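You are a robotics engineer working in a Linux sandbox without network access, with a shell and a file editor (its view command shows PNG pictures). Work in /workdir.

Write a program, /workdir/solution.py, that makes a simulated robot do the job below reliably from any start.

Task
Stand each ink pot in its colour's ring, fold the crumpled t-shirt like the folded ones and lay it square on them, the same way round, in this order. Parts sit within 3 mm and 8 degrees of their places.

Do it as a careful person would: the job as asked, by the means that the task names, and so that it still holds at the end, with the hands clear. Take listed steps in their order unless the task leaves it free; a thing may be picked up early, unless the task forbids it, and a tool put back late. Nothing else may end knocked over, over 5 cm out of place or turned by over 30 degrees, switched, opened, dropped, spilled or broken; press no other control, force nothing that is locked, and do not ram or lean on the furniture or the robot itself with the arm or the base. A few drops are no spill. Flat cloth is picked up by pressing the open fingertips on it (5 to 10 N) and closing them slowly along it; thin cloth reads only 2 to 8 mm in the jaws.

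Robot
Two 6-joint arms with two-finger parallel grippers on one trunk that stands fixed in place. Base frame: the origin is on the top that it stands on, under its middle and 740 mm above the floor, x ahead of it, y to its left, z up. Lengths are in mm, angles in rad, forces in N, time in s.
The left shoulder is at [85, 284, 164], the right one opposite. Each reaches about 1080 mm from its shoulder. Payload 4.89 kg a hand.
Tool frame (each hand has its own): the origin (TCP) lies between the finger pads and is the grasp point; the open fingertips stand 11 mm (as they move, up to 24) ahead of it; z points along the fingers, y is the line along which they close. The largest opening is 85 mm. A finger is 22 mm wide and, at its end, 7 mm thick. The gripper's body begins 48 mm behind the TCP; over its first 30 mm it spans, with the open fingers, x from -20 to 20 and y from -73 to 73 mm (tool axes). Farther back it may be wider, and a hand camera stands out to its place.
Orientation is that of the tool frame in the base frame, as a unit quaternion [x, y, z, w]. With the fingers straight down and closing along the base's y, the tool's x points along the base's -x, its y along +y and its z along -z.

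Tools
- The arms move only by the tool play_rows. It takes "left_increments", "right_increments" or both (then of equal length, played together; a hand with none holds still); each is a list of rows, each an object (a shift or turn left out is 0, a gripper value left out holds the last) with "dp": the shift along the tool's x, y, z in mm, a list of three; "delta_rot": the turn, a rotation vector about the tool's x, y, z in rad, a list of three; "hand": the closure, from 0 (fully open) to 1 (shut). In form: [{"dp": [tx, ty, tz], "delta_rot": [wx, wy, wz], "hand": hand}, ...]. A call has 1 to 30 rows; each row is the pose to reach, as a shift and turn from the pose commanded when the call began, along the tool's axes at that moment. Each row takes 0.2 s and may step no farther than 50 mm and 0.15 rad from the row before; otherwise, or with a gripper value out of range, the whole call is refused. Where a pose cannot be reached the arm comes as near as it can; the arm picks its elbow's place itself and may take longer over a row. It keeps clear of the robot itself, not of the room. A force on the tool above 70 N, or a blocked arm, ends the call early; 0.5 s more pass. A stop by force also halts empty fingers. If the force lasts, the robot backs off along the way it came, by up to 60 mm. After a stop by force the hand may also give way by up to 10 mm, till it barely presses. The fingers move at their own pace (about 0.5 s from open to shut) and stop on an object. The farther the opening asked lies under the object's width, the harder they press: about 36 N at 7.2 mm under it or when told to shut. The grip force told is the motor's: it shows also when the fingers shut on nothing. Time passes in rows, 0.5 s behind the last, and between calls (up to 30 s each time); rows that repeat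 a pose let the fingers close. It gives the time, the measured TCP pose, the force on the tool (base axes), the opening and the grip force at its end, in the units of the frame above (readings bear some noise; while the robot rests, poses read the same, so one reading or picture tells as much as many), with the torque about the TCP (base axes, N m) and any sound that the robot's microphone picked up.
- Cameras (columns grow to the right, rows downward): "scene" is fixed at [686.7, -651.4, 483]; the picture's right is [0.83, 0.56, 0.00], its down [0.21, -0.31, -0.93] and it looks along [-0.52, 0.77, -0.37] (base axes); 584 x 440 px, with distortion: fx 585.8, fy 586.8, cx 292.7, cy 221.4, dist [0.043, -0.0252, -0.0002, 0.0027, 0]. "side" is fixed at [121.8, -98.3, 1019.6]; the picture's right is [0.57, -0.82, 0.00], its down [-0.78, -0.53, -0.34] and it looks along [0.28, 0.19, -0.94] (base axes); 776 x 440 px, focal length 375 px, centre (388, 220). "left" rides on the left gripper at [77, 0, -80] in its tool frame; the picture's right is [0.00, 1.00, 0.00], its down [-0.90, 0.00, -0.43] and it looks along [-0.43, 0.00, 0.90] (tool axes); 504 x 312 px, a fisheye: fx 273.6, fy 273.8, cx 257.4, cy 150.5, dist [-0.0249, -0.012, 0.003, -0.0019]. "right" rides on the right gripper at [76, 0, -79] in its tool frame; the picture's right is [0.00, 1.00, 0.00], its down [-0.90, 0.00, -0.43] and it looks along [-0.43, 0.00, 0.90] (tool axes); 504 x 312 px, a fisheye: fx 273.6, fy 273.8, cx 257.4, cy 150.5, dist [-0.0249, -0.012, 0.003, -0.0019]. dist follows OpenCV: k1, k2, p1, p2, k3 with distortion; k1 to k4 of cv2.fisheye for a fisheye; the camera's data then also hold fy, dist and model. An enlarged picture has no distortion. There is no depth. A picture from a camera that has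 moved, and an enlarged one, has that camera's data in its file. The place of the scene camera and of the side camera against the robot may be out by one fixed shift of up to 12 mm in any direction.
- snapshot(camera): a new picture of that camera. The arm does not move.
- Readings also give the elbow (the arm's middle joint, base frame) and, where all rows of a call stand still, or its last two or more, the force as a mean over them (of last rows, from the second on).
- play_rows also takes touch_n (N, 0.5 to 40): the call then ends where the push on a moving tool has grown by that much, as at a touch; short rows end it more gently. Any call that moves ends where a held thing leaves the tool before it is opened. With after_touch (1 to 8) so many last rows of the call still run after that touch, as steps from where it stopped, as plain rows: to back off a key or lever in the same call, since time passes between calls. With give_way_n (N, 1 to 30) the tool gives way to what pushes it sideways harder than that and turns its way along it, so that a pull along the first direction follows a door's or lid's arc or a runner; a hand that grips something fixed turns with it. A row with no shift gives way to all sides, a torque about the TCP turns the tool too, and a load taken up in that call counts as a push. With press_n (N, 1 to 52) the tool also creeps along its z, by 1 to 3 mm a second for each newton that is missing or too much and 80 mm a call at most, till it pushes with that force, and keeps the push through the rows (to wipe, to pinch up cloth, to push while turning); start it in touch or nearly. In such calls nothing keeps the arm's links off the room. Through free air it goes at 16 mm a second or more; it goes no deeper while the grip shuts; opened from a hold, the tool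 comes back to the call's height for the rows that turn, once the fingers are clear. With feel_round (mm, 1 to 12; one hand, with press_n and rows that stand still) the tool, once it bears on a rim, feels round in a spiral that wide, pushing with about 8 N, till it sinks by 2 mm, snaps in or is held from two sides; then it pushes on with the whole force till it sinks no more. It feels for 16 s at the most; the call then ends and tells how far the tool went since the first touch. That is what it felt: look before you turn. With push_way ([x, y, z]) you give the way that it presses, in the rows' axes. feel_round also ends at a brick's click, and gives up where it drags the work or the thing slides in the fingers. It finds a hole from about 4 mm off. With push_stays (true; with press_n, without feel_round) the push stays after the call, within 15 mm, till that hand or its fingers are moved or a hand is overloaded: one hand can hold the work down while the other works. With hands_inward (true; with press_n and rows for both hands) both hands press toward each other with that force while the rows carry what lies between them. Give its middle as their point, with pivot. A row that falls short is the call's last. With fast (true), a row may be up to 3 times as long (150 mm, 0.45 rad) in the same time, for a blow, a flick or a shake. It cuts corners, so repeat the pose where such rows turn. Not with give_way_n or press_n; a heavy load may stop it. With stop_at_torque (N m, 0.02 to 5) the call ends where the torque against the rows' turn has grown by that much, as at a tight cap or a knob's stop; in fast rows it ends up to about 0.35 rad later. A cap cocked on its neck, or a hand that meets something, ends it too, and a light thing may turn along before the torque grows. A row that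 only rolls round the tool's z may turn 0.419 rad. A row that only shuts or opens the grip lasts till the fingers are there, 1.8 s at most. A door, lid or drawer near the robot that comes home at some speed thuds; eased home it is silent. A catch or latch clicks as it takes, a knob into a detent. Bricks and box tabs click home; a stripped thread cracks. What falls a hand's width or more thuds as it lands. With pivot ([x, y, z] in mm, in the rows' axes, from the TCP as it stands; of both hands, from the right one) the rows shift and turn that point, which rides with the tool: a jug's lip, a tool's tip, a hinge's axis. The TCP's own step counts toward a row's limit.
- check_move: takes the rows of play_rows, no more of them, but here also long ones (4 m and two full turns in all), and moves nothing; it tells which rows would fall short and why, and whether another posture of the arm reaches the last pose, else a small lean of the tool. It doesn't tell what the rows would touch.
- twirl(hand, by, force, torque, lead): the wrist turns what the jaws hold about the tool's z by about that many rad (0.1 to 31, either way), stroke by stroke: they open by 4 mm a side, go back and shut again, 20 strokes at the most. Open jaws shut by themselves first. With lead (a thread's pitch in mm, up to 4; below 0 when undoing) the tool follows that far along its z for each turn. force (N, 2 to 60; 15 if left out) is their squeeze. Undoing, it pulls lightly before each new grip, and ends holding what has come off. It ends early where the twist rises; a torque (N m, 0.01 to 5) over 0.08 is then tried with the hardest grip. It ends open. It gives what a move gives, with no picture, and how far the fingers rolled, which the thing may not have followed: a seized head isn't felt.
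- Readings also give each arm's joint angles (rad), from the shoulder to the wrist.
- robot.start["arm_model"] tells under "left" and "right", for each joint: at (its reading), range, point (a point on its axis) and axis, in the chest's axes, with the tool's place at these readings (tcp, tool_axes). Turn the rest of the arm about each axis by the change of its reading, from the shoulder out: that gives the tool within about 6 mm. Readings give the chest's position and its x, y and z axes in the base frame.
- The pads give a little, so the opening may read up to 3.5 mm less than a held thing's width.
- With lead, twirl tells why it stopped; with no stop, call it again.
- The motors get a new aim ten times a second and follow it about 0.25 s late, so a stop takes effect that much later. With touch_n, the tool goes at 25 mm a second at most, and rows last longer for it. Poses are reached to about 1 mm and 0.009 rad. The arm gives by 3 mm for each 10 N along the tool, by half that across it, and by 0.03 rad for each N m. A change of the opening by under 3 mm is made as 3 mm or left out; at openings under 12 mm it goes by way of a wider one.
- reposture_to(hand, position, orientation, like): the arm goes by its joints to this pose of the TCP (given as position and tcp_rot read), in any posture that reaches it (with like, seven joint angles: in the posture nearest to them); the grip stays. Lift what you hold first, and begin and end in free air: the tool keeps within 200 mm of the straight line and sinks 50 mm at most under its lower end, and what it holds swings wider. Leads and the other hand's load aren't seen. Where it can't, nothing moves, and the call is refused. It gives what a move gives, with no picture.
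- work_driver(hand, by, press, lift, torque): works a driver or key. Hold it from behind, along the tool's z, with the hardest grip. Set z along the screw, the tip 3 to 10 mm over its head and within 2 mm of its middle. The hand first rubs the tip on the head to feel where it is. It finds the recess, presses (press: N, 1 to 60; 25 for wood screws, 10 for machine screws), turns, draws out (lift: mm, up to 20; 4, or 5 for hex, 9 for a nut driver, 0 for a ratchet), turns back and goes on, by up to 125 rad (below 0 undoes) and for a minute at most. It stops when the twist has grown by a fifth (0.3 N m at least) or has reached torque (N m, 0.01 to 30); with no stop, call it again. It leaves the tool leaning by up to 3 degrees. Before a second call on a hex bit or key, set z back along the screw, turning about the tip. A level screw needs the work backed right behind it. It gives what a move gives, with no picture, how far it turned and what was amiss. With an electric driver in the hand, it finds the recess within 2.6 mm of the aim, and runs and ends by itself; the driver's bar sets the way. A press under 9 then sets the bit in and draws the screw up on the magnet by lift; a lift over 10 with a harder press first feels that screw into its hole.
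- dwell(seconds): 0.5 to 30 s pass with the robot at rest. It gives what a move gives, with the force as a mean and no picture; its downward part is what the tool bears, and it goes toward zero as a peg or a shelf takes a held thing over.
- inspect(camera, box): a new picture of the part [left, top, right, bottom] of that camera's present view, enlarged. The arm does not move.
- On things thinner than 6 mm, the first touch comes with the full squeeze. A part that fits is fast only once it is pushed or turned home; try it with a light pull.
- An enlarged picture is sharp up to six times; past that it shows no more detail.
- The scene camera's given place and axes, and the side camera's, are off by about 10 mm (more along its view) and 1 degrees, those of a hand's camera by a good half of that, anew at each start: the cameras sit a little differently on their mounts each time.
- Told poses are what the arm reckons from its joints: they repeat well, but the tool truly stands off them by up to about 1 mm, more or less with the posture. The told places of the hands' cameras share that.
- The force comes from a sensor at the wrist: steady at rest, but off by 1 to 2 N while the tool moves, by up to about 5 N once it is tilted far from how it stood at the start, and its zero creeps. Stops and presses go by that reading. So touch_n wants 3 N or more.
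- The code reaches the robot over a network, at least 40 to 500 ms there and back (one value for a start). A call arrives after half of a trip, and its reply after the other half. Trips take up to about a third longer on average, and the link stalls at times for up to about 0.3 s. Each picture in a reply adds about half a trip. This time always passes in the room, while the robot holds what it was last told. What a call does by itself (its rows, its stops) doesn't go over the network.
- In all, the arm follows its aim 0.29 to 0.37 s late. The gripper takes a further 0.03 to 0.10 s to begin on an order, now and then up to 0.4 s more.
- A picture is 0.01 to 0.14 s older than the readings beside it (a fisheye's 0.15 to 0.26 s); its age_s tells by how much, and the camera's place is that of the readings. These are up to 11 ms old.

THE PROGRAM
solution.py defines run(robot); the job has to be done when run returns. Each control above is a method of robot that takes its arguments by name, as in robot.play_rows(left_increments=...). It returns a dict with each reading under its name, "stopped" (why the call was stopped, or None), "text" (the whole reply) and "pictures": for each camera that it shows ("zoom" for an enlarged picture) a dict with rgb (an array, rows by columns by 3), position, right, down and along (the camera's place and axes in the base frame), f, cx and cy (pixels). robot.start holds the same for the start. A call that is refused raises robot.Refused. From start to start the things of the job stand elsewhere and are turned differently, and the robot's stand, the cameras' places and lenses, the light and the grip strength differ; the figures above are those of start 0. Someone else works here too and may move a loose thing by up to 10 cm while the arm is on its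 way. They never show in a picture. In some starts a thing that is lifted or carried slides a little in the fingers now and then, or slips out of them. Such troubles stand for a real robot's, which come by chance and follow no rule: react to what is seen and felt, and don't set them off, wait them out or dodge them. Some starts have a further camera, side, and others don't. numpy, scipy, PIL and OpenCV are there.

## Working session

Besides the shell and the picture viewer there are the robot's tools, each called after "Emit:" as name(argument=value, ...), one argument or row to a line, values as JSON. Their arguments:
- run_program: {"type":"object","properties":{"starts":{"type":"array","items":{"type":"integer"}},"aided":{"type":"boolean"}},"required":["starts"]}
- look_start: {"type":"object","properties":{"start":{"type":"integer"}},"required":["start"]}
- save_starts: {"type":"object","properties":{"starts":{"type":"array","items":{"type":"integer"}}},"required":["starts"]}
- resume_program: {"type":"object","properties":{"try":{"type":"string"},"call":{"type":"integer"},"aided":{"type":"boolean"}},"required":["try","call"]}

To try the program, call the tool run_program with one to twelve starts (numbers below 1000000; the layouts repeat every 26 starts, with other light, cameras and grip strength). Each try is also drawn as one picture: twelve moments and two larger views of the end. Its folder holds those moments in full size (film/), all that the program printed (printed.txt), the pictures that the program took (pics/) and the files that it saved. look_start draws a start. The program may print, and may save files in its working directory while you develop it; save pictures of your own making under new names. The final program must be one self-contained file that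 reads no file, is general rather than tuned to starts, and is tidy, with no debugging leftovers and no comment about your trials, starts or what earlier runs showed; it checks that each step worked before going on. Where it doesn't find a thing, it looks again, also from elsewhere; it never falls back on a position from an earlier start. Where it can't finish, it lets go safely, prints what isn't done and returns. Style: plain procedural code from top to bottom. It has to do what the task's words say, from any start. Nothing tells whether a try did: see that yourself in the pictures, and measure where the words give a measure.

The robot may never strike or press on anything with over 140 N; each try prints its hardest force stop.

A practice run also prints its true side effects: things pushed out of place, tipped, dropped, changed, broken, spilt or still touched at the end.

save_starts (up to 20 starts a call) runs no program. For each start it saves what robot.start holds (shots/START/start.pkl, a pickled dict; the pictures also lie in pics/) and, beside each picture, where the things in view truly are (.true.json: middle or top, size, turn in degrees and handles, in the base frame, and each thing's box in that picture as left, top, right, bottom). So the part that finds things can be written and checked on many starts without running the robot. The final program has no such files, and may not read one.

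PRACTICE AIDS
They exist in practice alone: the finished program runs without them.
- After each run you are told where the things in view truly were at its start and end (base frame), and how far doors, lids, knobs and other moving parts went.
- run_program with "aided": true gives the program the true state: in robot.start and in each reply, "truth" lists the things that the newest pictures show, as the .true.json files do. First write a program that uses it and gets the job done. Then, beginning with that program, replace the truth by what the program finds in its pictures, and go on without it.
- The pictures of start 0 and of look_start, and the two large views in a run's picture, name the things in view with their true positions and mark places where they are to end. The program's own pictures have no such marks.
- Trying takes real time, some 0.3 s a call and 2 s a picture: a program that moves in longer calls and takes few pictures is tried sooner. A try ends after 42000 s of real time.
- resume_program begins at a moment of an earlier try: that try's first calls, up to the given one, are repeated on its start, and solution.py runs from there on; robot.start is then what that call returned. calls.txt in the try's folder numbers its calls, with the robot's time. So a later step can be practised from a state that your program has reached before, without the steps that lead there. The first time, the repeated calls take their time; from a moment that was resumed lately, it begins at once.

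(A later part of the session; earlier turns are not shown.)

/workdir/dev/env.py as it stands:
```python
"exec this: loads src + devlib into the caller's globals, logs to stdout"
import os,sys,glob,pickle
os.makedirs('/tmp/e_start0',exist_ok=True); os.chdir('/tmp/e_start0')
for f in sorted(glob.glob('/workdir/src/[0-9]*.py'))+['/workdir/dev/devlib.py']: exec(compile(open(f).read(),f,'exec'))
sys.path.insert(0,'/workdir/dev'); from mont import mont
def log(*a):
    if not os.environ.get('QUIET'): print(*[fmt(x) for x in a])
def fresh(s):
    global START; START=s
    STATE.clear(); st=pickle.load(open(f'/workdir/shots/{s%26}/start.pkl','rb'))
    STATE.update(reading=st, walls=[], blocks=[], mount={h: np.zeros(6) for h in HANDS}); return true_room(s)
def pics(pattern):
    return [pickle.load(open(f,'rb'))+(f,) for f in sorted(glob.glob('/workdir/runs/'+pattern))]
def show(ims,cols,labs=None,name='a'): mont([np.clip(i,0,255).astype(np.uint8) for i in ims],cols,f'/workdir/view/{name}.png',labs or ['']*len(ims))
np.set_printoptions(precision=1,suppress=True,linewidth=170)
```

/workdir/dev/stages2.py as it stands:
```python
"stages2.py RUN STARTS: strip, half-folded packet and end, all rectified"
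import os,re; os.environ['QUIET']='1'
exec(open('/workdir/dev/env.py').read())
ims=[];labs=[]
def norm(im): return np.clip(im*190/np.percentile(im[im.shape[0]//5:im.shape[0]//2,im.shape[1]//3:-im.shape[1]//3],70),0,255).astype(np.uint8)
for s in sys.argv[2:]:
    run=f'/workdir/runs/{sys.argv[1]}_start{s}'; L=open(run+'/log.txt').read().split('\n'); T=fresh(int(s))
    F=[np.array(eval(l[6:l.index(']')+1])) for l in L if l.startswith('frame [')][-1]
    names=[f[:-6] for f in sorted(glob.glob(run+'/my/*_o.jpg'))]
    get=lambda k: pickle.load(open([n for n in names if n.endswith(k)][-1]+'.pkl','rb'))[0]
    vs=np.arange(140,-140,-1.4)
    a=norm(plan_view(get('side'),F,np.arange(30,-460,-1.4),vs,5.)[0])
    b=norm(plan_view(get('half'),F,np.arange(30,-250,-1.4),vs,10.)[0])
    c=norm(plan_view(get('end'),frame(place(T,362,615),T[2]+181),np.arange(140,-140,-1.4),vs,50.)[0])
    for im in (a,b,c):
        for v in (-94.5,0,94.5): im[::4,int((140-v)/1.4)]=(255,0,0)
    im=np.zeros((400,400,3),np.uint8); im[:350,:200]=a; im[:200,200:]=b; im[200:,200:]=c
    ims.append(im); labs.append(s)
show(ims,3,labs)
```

```bash
cd /workdir; export OMP_NUM_THREADS=1; grep -H "^end" runs/039*/log.txt | grep -v ends | cut -c9-; python3 dev/stages2.py 039 159 161 163 173 174 175 179 180 160
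```

```text
_start156/log.txt:end [-139.8, -85.7] [130.8, 176.6] [108.6, 90.6]
_start159/log.txt:end [-112.2, -115.4] [106.7, 93.3] [108.5, 90.5]
_start160/log.txt:end [-147.6, -86.1] [138.1, 116.5] [109.2, 90.6]
_start161/log.txt:end [-110.1, -108.3] [115.4, 95.6] [109.2, 91.0]
_start162/log.txt:end [-137.9, -90.8] [139.4, 187.0] [109.3, 90.7]
_start163/log.txt:end [-114.9, -95.9] [115.6, 88.6] [108.6, 90.6]
_start169/log.txt:end [-141.0, -96.4] [123.6, 190.1] [108.6, 90.6]
_start173/log.txt:end [-120.3, -105.1] [115.4, 87.1] [108.6, 90.5]
_start174/log.txt:end [-125.3, -93.5] [105.5, 97.7] [109.4, 90.1]
_start175/log.txt:end [-122.7, -91.3] [115.9, 99.4] [109.3, 91.2]
_start179/log.txt:end [-112.2, -102.6] [117.3, 96.3] [108.6, 90.5]
_start180/log.txt:end [-114.5, -125.1] [107.6, 88.5] [108.8, 90.5]
```

View /workdir/view/a.png

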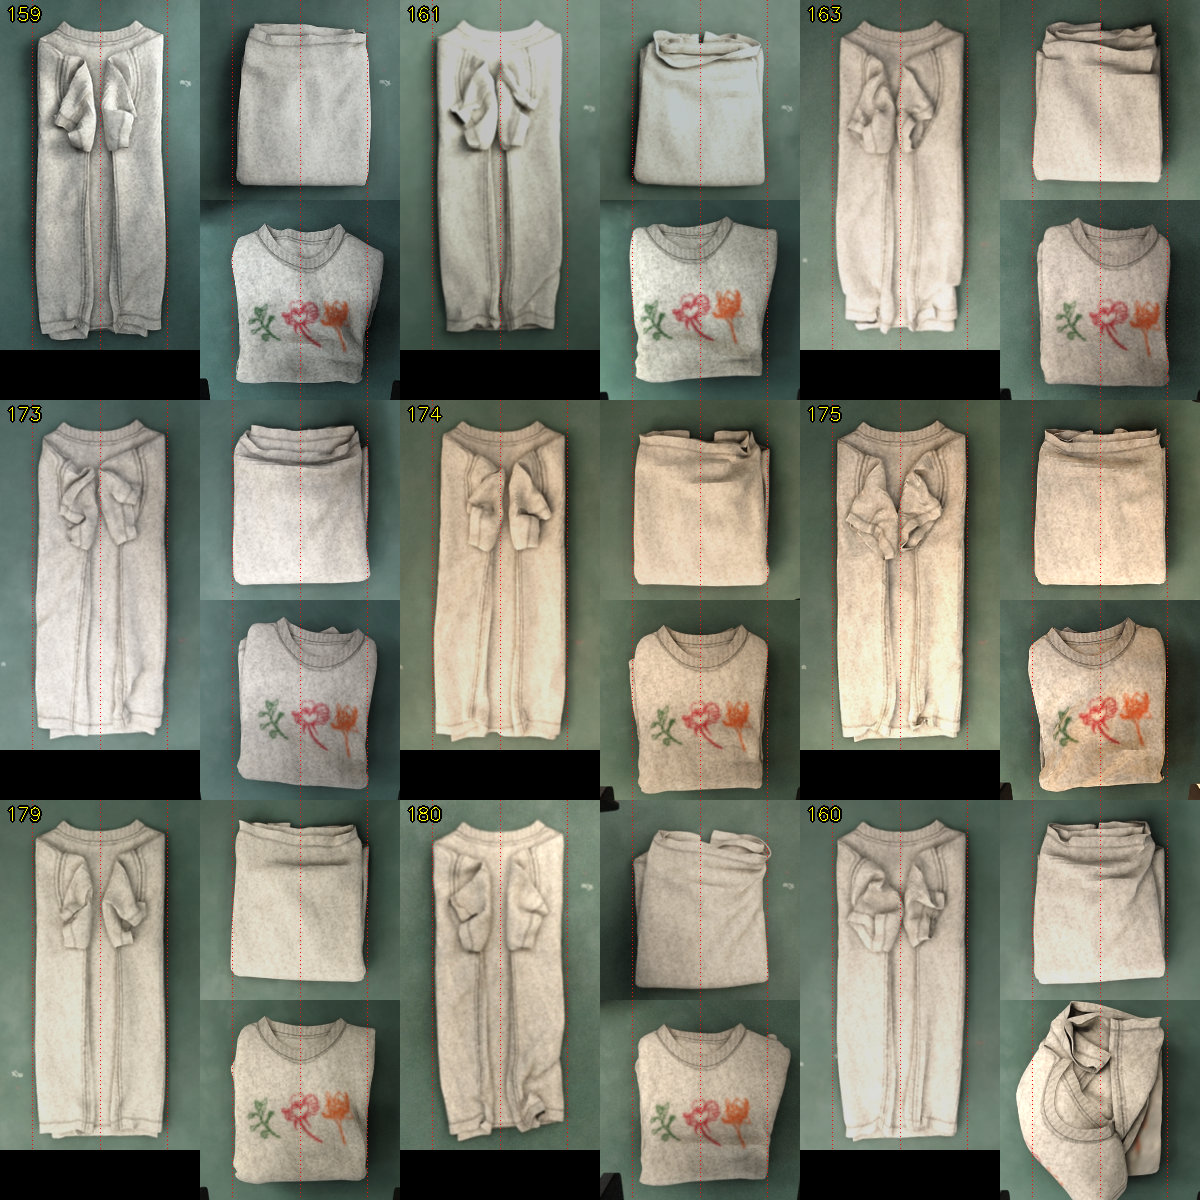

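```bash
cd /workdir; ls; ls src dev; wc -l src/*; cat dev/release.sh dev/build.sh
```

```text
__pycache__
dev
pics
queue
runs
shots
solution.py
src
src_bak_0140
src_bak_0250
src_bak_1724
src_bak_2115
src_bak_2250
src_old
start0
view
dev:
b1.py
b32.py
b35.py
b36.py
b37.py
b38.py
b39.py
balls.npy
base0.py
brief.sh
brute.py
build.sh
cam0.py
caps.py
devlib.py
devlib_old.py
e1.py
e2.py
e3.py
ends.py
env.py
fake.py
fake_old.py
fitballs.py
fl.sh
g1.py
heap.npy
hits.py
kin.py
kin0.py
m.py
mont.py
o.py
opt1.py
places.py
plan0.py
probe_gen.py
probe_run.py
probes.pkl
r33.py
r34.py
release.sh
resume.py
show.sh
stages.py
stages2.py
strip.py
t1.py
t2.py
t_hue.py
t_hue2.py
t_mask.py
t_pots.py
t_ring.py
tops.py
x1.py
x2.py
x3.py
x4.py
x5.py

src:
00_head.py
10_motion.py
20_arm.py
25_plan.py
30_see.py
40_room.py
50_pots.py
60_cloth.py
70_tracks.py
80_shirt.py
90_run.py
    5 src/00_head.py
  135 src/10_motion.py
   91 src/20_arm.py
  225 src/25_plan.py
  194 src/30_see.py
  114 src/40_room.py
  492 src/50_pots.py
  183 src/60_cloth.py
  166 src/70_tracks.py
  210 src/80_shirt.py
   31 src/90_run.py
 1846 total
#!/bin/bash
# the clean, self-contained program
cd /workdir; cat src/[0-9]*.py | grep -v '# DEV$' > solution.py; python3 -m py_compile solution.py && python3 -m pyflakes solution.py 2>/dev/null; grep -nE '\b(log|tag|dev_[a-z]+|true_[a-z]+|why_room|note_[a-z]+)\(' solution.py | grep -v 'np\.log('; wc -l solution.py; date
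#!/bin/bash
# build.sh extra files...
cd /workdir; cat src/[0-9]*.py dev/devlib.py "$@" > solution.py; python3 -m py_compile solution.py && echo built; date
```

```bash
cd /workdir; cat src/70_tracks.py
```

```text
# ---------------------------------------------------------------- the fingertips' tracks, and where there is room for them

HEM, SLEEVE = 137., 203.             # half the spans at which the shirt is held by its hem and by its sleeves
TAPER = 13.                          # each side is folded this much farther in at the hem than at the chest
HOLD = 72.                           # a folded shirt is held this far to each side of its middle, just inside its folds
IDLE_HEIGHT = 130.                   # a hand whose track begins this high takes no part
PAY_OUT = 50.                        # the last leg of a fold, along which the open jaws lay the edge flat
# Waypoints (u, z). The shirt is swung so that its hem lands first; it is laid more slowly once it hangs from the hem.
SWING = [(110, 376), (0, 366), (-115, 346), (-115, 276), (-65, 191), (-5, 116), (55, 56), (100, 21), (120, 12)]
SWUNG_HEM = -140.
LAY = [(70, 455), (255, 440), (265, 425), (185, 385), (-5, 195), (-195, 14)]


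def abreast(F, waypoints, half, closing):
    """Waypoints (u, z) for two hands side by side, their fingers closing at this angle to u."""
    return [[np.r_[place(F, u, side * half, z), F[2] + closing] for side in (1, -1)] for u, z in waypoints]


def weave(pairs, spacing=90.):
    """Two tracks through pairs of waypoints, with further ones where the pair goes far or turns much."""
    pairs = np.array(pairs, float)
    middles, halves = pairs[:, :, :3].mean(1), (pairs[:, 0, :3] - pairs[:, 1, :3]) / 2
    turns = np.unwrap(np.degrees(np.arctan2(halves[:, 1], halves[:, 0])), period=360)
    twists = np.unwrap(pairs[:, :, 3] - turns[:, None], period=180, axis=0)
    states = np.c_[middles, np.hypot(halves[:, 0], halves[:, 1]), halves[:, 2], turns, twists]
    filled = [states[0]]
    for a, b in zip(states, states[1:]):
        count = int(np.ceil(max(np.linalg.norm(b[:3] - a[:3]) / spacing, abs(b[5] - a[5]) / 20, 0.1)))
        filled += [a + (b - a) * (n + 1) / count for n in range(count)]
    return [[np.r_[s[:3] + side * at(s[3] * direction(s[5]), s[4]), s[5] + s[6 + k]] for s in filled] for k, side in enumerate((1, -1))]


def frame_between(left, right):
    return frame((np.asarray(left)[:2] + right[:2]) / 2, heading(np.asarray(left)[:2] - right[:2]) - 90)


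def sleeve_tracks(pinches, F):
    """Lift by the sleeves, spread them, and swing the shirt down onto F."""
    start = frame_between(*pinches)
    pairs = [[np.r_[x, y, z, closing] for x, y, closing in pinches] for z in (0.5, 45)]
    return weave(pairs + abreast(start, [(20, 150)], 160, 90) + abreast(start, [(0, 360)], SLEEVE - 25, 90) + abreast(F, SWING, SLEEVE, 90))


def hem_tracks(corners, F):
    """Lift by the corners of the hem till the shirt hangs free, and lay it flat on F."""
    start = frame_between(*corners)
    half = distance(*corners) / 2 - 15
    return weave(abreast(start, [(14, 0.5)], half, 0) + abreast(start, [(20, 60)], (half + HEM) / 2, 0)
                 + abreast(start, [(20, 200), (40, 330), (80, 450)], HEM, 0) + abreast(F, LAY, HEM, 0))


def side_tracks(F, side, holds, line):
    """Fold one side over at `line` from the middle, and farther in toward the hem, which is to end up hidden under the chest.
    holds: (u, distance of the edge from the middle) for each hand that takes part."""
    tracks = []
    for u, edge in holds:
        reach = max(edge - line - 28 + np.interp(u, [-LENGTH + 20, -CUFF], [TAPER, 0]), 26)      # the closing fingers draw the shirt toward them
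        arch = [(1, 0.5), (0.6, 0.5 * reach + 8), (0, 0.8 * reach + 10), (-0.6, 0.5 * reach + 14), (-0.95, 14), (-0.95 - 25 / reach, 18)]
        if not DEVOPT.get('sweep', True): arch[-1] = (-0.96, 15)  # DEV
        tracks.append([np.r_[place(F, u, side * (edge - 14 - (1 - share) * reach), z), F[2] + 90] for share, z in arch])
    if len(holds) == 1:
        tracks.append([np.r_[place(F, u - 280 * np.sign(u + LENGTH / 2), side * line, IDLE_HEIGHT), F[2] + 90]] * len(arch))
    return tracks


def half_tracks(F, holds, length):
    """Fold the hem up onto the shoulders, so that this length is left. holds: (u, v) of the hem's edge at the left and the right hand."""
    crease, tracks = -length - 10, []                           # the closing fingers draw the shirt toward them
    for hem, v in holds:
        reach = crease - hem - 16
        arch = [(1, -1.5), (0.7, 0.45 * reach + 10), (0, 0.85 * reach + 10), (-0.7, 0.45 * reach + 25), (-0.95, 28), (-0.95 - PAY_OUT / reach, 28)]
        tracks.append([np.r_[place(F, crease - share * reach, v, z), F[2]] for share, z in arch])
    return weave(list(zip(*tracks)))


def packet_tracks(F, pile, half, top):
    """Lift the folded shirt by its fold, at the origin of F, and lay it on the pile so that its underside comes on top."""
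    hang = 2 * half[0] - 20
    lift = [(17, 3), (20, 60), (40, 170), (70, top + hang + 35)]
    lay = [(half[0] + 18, top + hang + 35), (half[0] + 16, top + hang + 2), (half[0] - 20, top + hang - 25), (37 - half[0], top + 26),
           (37 - half[0] - PAY_OUT, top + 32)]
    if DEVOPT.get('open'): return weave(abreast(F, [(20, 1)] + lift[1:], 66, 0) + abreast(pile, [(-u - 3, z) for u, z in lay], 66, 0))  # DEV
    return weave(abreast(F, lift, HOLD, 0) + abreast(frame(pile, pile[2] + 180), [(-u, z) for u, z in lay], HOLD, 0))


def free_frames(lies, sweeps):
    """Frames all over the top at which the points `lies` (u, half width) are on it, and nothing stands in the rectangles `sweeps`
    (u from, u to, half width). Each comes with a cost for the margin that it lacks."""
    obstacles = [at(centre, radius) for centre, radius in ((FOOT['left'], 80), (FOOT['right'], 80), ((0, 0), 60), ((-80, 0), 45))]
    for F, half, _ in STATE['blocks']:
        obstacles += list(place(F, *np.meshgrid(*[np.linspace(-h, h, 6) for h in half]), 10.).reshape(-1, 3))
    obstacles = np.array(obstacles)
    grid = place(BASE, *np.meshgrid(np.arange(100, 800, 15), np.arange(-400, 601, 15))).reshape(-1, 3)[:, :2]
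    frames = []
    for angle in range(-180, 180, 10):
        corners = np.array([place(frame((0, 0), angle), u, side * half)[:2] for u, half in lies for side in (1, -1)])
        margins = [on_table(grid[:, None] + corners).min(1)]
        for low, high, half in sweeps:
            swept = frame((low + high) / 2 * direction(angle), angle)
            margins.append((outside(obstacles[:, :2] - grid[:, None], swept, [(high - low) / 2, half]) - obstacles[:, 2]).min(1))
        frames += [(crowding(margin).sum(), frame(xy, angle)) for xy, margin in zip(grid, np.transpose(margins)) if margin.min() > 0]
    return frames


def strain(tracks):
    """A rough measure of how ill two tracks suit the arms."""
    tracks = np.array(tracks)[:, ::2, :2]
    costs = []
    for hands in (HANDS, HANDS[::-1]):
        spans = np.linalg.norm(tracks - [[FOOT[hand][:2]] for hand in hands], axis=2)
        apart = (tracks[0] - tracks[1]) @ unit(FOOT[hands[0]][:2] - FOOT[hands[1]][:2])
        costs.append(np.mean(np.maximum(spans - 700, 0) ** 2 + 3 * np.maximum(370 - spans, 0) ** 2) + np.mean(np.maximum(60 - apart, 0) ** 2))
    return min(costs) + 3 * np.mean(np.maximum(260 - np.linalg.norm(tracks, axis=2), 0) ** 2)


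def best_frame(frames, steps, tries):
    """The frame at which the arms can best follow all the tracks that steps(frame) gives: first among frames that lie well apart,
    then among the neighbours of the few best."""
    rated = []

    def apart(F, other):
        return distance(F, other) + 2.5 * abs(wrap(F[2] - other[2]))

    def rate(options, count, spacing, slack):
        count += len(rated)
        for total, F in options:
            if len(rated) < count and all(apart(F, other) > spacing for _, other in rated):
                limit = min([cost for cost, _ in rated] + [1e9]) + slack
                for tracks in steps(F):
                    total += 2 * len(tracks[0]) + plan_grips(tracks, 12, limit - total)[0] if total < limit else 0
                rated.append((total if total < min(limit, 1e8) else np.inf, F))
                log('   frame', F, rated[-1][0])  # DEV
        rated.sort(key=lambda option: option[0])

    rate(sorted(frames, key=lambda option: 20 * option[0] + sum(strain(tracks) for tracks in steps(option[1]))), tries, 50, 250)
    if not rated or rated[0][0] == np.inf:
        raise GiveUp('there is no place where both arms can work the t-shirt and bring it to the pile')
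    seeds = []
    for cost, F in rated:
        seeds += [F] * bool(cost < np.inf and all(apart(F, other) > 130 for other in seeds))
    for seed in seeds[:3]:
        rate(sorted(frames, key=lambda option: apart(option[1], seed)), tries // 4, 20, 0)
    rate(sorted(frames, key=lambda option: apart(option[1], rated[0][1])), tries // 3, 10, 0)
    log('BEST', rated[0], 'of', len(frames))  # DEV
    return rated[0][1]


def choose_places(pinches, pile, half, top):
    """Where to swing the shirt down, and where to lay it flat for folding."""
    def hem_of(F, u):
        return [place(F, u, side * (HEM + 15))[:2] for side in (1, -1)]

    def folding(F):
        holds = [(20 - LENGTH / 2, BODY - 5), (LENGTH / 2 - CUFF, BODY + 35)]
        return ([side_tracks(F, side, holds, half[1]) for side in (1, -1)]
                + [half_tracks(frame(place(F, LENGTH / 2, 0), F[2]), [(-LENGTH - 8, HOLD - 6), (-LENGTH - 8, 6 - HOLD)], 2 * half[0]),
                   packet_tracks(frame(place(F, LENGTH / 2 - 8, 0), F[2] + 180) if DEVOPT.get('open') else F, pile, half, top), hem_tracks(hem_of(F, SWUNG_HEM), F)])

    end = LENGTH / 2
    frames = free_frames([(-end, BODY + 10), (end - 90, SLEEVE - 12), (end, 70)], [(-end - 15, end + 55, BODY + 20), (30, end + 30, SLEEVE + 15)])
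    flat = best_frame(frames, folding, 48)
    frames = free_frames([(SWUNG_HEM - 20, BODY + 10), (130, SLEEVE - 10)], [(SWUNG_HEM - 50, 160, BODY + 25), (30, 160, SLEEVE + 20)])
    frames = [(cost, F) for cost, F in frames if abs(wrap(F[2] - flat[2])) < 100]
    return best_frame(frames, lambda F: [sleeve_tracks(pinches, F), hem_tracks(hem_of(F, SWUNG_HEM), flat)], 24), flat
```

```bash
cd /workdir; cat src/80_shirt.py src/90_run.py
```

```text
# ---------------------------------------------------------------- handling the shirt

PILE_TOP = 42.


def holds_cloth(hand):
    return width(hand) > 0.8


def pinch(tracks, patch, opening, thickness=0.8):
    """Pinch the cloth's edge where the two tracks begin, unless it no longer lies as `patch` says. A hand that gets less than
    `thickness` tries again, deeper. Returns hand -> poses along the tracks, or None if the cloth is not held."""
    cost, plan = plan_grips(tracks)
    log('plan', cost, plan and {h: [np.r_[p, 57 * R[:2, 2]].round().astype(int).tolist() for p, R in (v[0], v[-1])] for h, v in plan.items()})  # DEV
    plan and why_room(rows_through(plan, {hand: poses[0] for hand, poses in plan.items()}))  # DEV
    if plan is None or room_of(plan) < TIGHT:
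        raise GiveUp('the arms have no room to work the t-shirt where it lies')
    grips = {hand: poses[0] for hand, poses in plan.items() if poses[0][0][2] < IDLE_HEIGHT}
    if travel({hand: raised(poses[0], 50 * (hand in grips)) for hand, poses in plan.items()}, 100, dict.fromkeys(HANDS, opening)):
        return None
    plan, watcher = {hand: plan[hand] for hand in grips}, min(grips)
    # After a fresh look that this check asked for, the look counts.
    STATE['looked again'] = not STATE['looked again'] and has_moved(watcher, patch, grips[watcher][0])
    if STATE['looked again']:
        return None
    if dev_skip('cloth'): raise GiveUp('DEV STOP')  # DEV
    for deeper in (0., 1.5):
        play({hand: [raised(grip, z - deeper) for z in (25, 10, 5, 0, 1.5)] for hand, grip in grips.items()}, {hand: [None] * 4 + [0] for hand in grips})
        grips = {hand: grip for hand, grip in grips.items() if width(hand) <= (0.8 if deeper else thickness)}
        if not grips:
            return plan
        move({hand: [raised(grip, 3), raised(grip, 30)] for hand, grip in grips.items()}, openings=dict.fromkeys(grips, opening + 8))
    let_go(opening)
    return None


def follow(plan, part, step=45., **options):
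    """Carry the cloth along part of a plan. Returns whether the hands got there and still hold it."""
    why = move({hand: poses[part] for hand, poses in plan.items()}, step, **options)
    return not why and all(holds_cloth(hand) for hand in plan)


def let_go(opening=38.):
    jaws(HANDS, opening)
    move({hand: [raised(pose(hand), 35)] for hand in HANDS})


def set_down():
    """After a mishap: lower whatever is still held onto the table, and let go of it."""
    for hand in filter(holds_cloth, HANDS):
        move({hand: [(at(pose(hand)[0], min(pose(hand)[0][2], 110)), pose(hand)[1])]}, 40)
    let_go()


def swing_down(patch, pinches, F):
    """Take the heap by its sleeves, and swing it down face down with the hem in the open."""
    plan = pinch(sleeve_tracks(pinches, F), patch, 48)
    if plan is None:
        return False
    swing = len(SWING) - 1
    done = follow(plan, slice(1, -swing))
    dev_scene('hang')  # DEV
    done = done and follow(plan, slice(-swing, None), 149, fast=True)
    let_go(45) if done else set_down()
    return done


def lay_flat(patch, F, flat):
    plan = pinch(hem_tracks(hem_corners(patch, F), flat), patch, 34)
    if plan is None:
        return False
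    done = follow(plan, slice(1, None))
    let_go(40) if done else set_down()
    return done


def pay_out(plan, opening):
    """Open the jaws and go on to the plan's end, so that the edge that stood between them is laid flat; then lift them."""
    jaws(HANDS, opening)
    move({hand: [poses[-1], raised(poses[-1], 35)] for hand, poses in plan.items()}, [18, 48])


def look_at_pile(near):
    """The pile's frame and half sides. It and the rack are then kept clear of."""
    tag('pile')  # DEV
    for attempt in range(3):
        patch = look_at_cloth(near, outward('left', near) + 45 * attempt, 165 + 50 * attempt, PILE_TOP - 4, keep_off=[])
        near, half = find_pile(patch)
        if patch['area'] > 0.88 * 4 * half.prod() and patch['plain'] > 0.9:
            STATE['blocks'] = [(STATE['rack'], RACK_HALF, POT_TOP + SEAT), (near, half, PILE_TOP)]
            return near, half
    raise GiveUp('the pile is not to be seen clearly')


def look_at_shirt(F, u):
    return look_at_cloth(place(F, u, 0), F[2], 255)


def lies_flat(patch, F, hem):
    """Whether the shirt shows its whole length, and its whole width below the sleeves."""
    q = local(F, patch['points'])
    edges = np.array([extent(q, 1, u) for u in hem + np.arange(40, 221, 30)])
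    log('   flat? hem', hem, 'edges', edges.T, 'printed', print_area(patch))  # DEV
    return abs(hem + LENGTH) < 25 and abs(abs(edges) - BODY).max() < 22


def spread_shirt(heap, pile, half):
    """Turn the heap into a shirt that lies flat on its face. Returns its patch and its frame."""
    for attempt in range(5):
        tag('heap')  # DEV
        patch = look_at_cloth(heap, outward('left', heap) + 45 * attempt, 255 if attempt else 190, 8.)
        heap, pinches = patch['points'].mean(0), find_sleeves(patch['outline'])
        if pinches is None:
            continue
        where, flat = choose_places(pinches, pile, half, PILE_TOP)
        dev_keep(swung=where, flat=flat, pile=pile, half=half)  # DEV
        if not swing_down(patch, pinches, where):
            continue
        for _ in range(5):
            tag('flat' if where is flat else 'swung')  # DEV
            patch = look_at_shirt(where, 0)
            heap = patch['points'].mean(0)
            if where is flat:
                F, hem = shirt_frame(patch, flat)
                if print_area(patch) > 300:
                    break
                if lies_flat(patch, F, hem):
                    return patch, F
            if lay_flat(patch, where, flat):
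                where = flat
    raise GiveUp('the t-shirt could not be spread out')


def fold_side(patch, F, side, line):
    """Fold one side in at `line` from the middle. Returns the new patch and frame."""
    tag('side')  # DEV
    for allowed in (20, 24, 28, 40):
        holds = side_holds(patch, F, side, line)
        log('holds', holds)  # DEV
        plan = pinch(side_tracks(F, side, holds, line), patch, 34)
        if plan is not None:
            pay_out(plan, 30) if follow(plan, slice(1, -1), 30) else set_down()
        patch = look_at_shirt(F, -LENGTH / 2)
        F, _ = shirt_frame(patch, F)
        if (side * local(F, patch['points'])[:, 1]).max() < line + allowed:
            return patch, F
    raise GiveUp('a side of the t-shirt could not be folded in')


def fold_in_half(patch, F, length):
    """Fold the hem up, so that this length is left. Returns the new patch."""
    tag('half')  # DEV
    for _ in range(4):
        F, _ = shirt_frame(patch, F)
        dev_keep(F=F, patch=patch)  # DEV
        q = local(F, patch['points'])
        vs = extent(q, 1, q[:, 0].min() + 35, 8)[::-1] - [16, -16]
        # Where a flap juts out past the hem, the jaws open wider so as to take the layers under it too.
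        corners = np.array([edge_at(q, 0, 0, v + np.arange(-9, 10, 3)) for v in vs])
        juts = np.clip(edge_at(q, 0, 0, np.arange(-20, 21, 5)) - corners, 0, 16).max()
        log('juts', juts, vs)  # DEV
        plan = pinch(half_tracks(F, list(zip(corners + juts / 2 + 1, vs)), length), patch, 44 + juts)
        done = plan is not None and follow(plan, slice(1, -1), 40)
        pay_out(plan, 26) if done else set_down()
        patch = look_at_cloth(place(F, -length / 2, 0), F[2], 170, 12.) if done else look_at_shirt(F, -LENGTH / 2)
        log('packet', local(F, patch['points']).min(0), local(F, patch['points']).max(0))  # DEV
        if np.ptp(local(F, patch['points'])[:, 0]) < length + 40:
            return patch, F
    raise GiveUp('the t-shirt could not be folded in half')


def lay_on_pile(patch, F, pile, half):
    tag('packet')  # DEV
    for _ in range(4):
        q = local(F, patch['points'])
        middle = extent(q, 1, q[:, 0].min() + 40, 20).mean()
        creases = [place(F, edge_at(q, 0, 0, middle + side * np.arange(HOLD - 25, HOLD + 6, 5)), middle + side * HOLD) for side in (1, -1)]
        if DEVOPT.get('open'): middle = extent(q, 1, q[:, 0].max() - 60, 20).mean(); ends = [edge_at(q, 0, 1, middle + side * np.arange(66, 78, 3)) for side in (-1, 1)]; log('ends', ends, middle); creases = [place(F, np.mean(ends), middle + side * 66) for side in (-1, 1)]  # DEV
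        dev_keep(F=F, patch=patch, creases=creases)  # DEV
        tracks = packet_tracks(frame_between(*creases), pile, half, PILE_TOP)
        plan = pinch(tracks, patch, 48 + 6 * DEVOPT.get('open', 0), 6 - DEVOPT.get('open', 0))
        if plan is not None:
            lowering = max(n for n, waypoint in enumerate(tracks[0]) if waypoint[2] > np.max(tracks, 1)[0, 2] - 1) + 1
            if follow(plan, slice(1, lowering), 30):
                STATE['reading'] = STATE['robot'].dwell(seconds=2.5)           # it must hang still before it touches the pile
                STATE['ncall'] += 1  # DEV
                if follow(plan, slice(lowering, -1), 30):
                    return pay_out(plan, 34)
            raise GiveUp('the folded t-shirt was lost on its way to the pile')
        patch = look_at_cloth(patch['points'].mean(0), F[2], 230, 12.)
    raise GiveUp('the folded t-shirt could not be picked up')


def fold_shirt(heap, pile):
    if len(STATE['calibrated']) == 1:
        match_camera(other_hand(STATE['calibrated'][0]), heap)
    pile, half = look_at_pile(pile)
    patch, F = spread_shirt(heap, pile, half)
    for side in (1, -1):
        patch, F = fold_side(patch, F, side, half[1])
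    pile, half = look_at_pile(pile)
    patch, F = fold_in_half(patch, F, 2 * half[0] + 4)
    lay_on_pile(patch, F, pile, half)
    tag('end')  # DEV
    q = local(pile, look_at_cloth(pile, pile[2], 175, PILE_TOP + 14, keep_off=[])['points'])
    log('end', q.min(0), q.max(0), half); dev_end(pile)  # DEV
    if (abs(q) - half).max() > 29:
        raise GiveUp('the folded t-shirt does not lie square on the pile')


# ---------------------------------------------------------------- the job

def put_all_down():
    """Lower whatever the hands still hold till it bears, let go of it, and lift them clear."""
    holding = [hand for hand in HANDS if holds_cloth(hand) and STATE['reading'][hand + '_finger_force'] > 5]
    for hand in holding:
        p, R = pose(hand)
        move({hand: [(at(p, min(p[2], 110)), R), (at(p, GRIP_HEIGHT - 6), R)]}, touch_n=5)
    jaws(HANDS, 60)
    move({hand: [(at(pose(hand)[0], max(pose(hand)[0][2], LOOK_HEIGHT)), pose(hand)[1])] for hand in HANDS})


def run(robot):
    STATE.update({'robot': robot, 'reading': robot.start, 'walls': [(np.array([-1., 0.]), 235.)], 'blocks': [], 'edges': [],
                  'mount': {hand: np.zeros(6) for hand in HANDS}, 'looked again': False})
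    note_truth(robot.start)  # DEV
    left_to_do = ['stand the ink pots in their rings', 'fold the t-shirt and lay it on the pile']
    try:
        pictures, rack, heap, pile = survey()
        patch = cloth_patch(pictures, heap, 10.)
        stand_pots(pictures, rack, np.vstack([patch['outline'][::8], patch['points'][::150]]) if patch else np.zeros((0, 2)))
        left_to_do.pop(0)
        if dev_skip('shirt'): return  # DEV
        fold_shirt(heap, pile)
        print('Done: the ink pots stand in their rings, and the t-shirt lies folded on the pile.')
    except (GiveUp, robot.Refused) as reason:
        log('GAVE UP', str(reason))  # DEV
        print(f'Stopped: {reason}. Not done: {"; ".join(left_to_do)}.')
        put_all_down()
```

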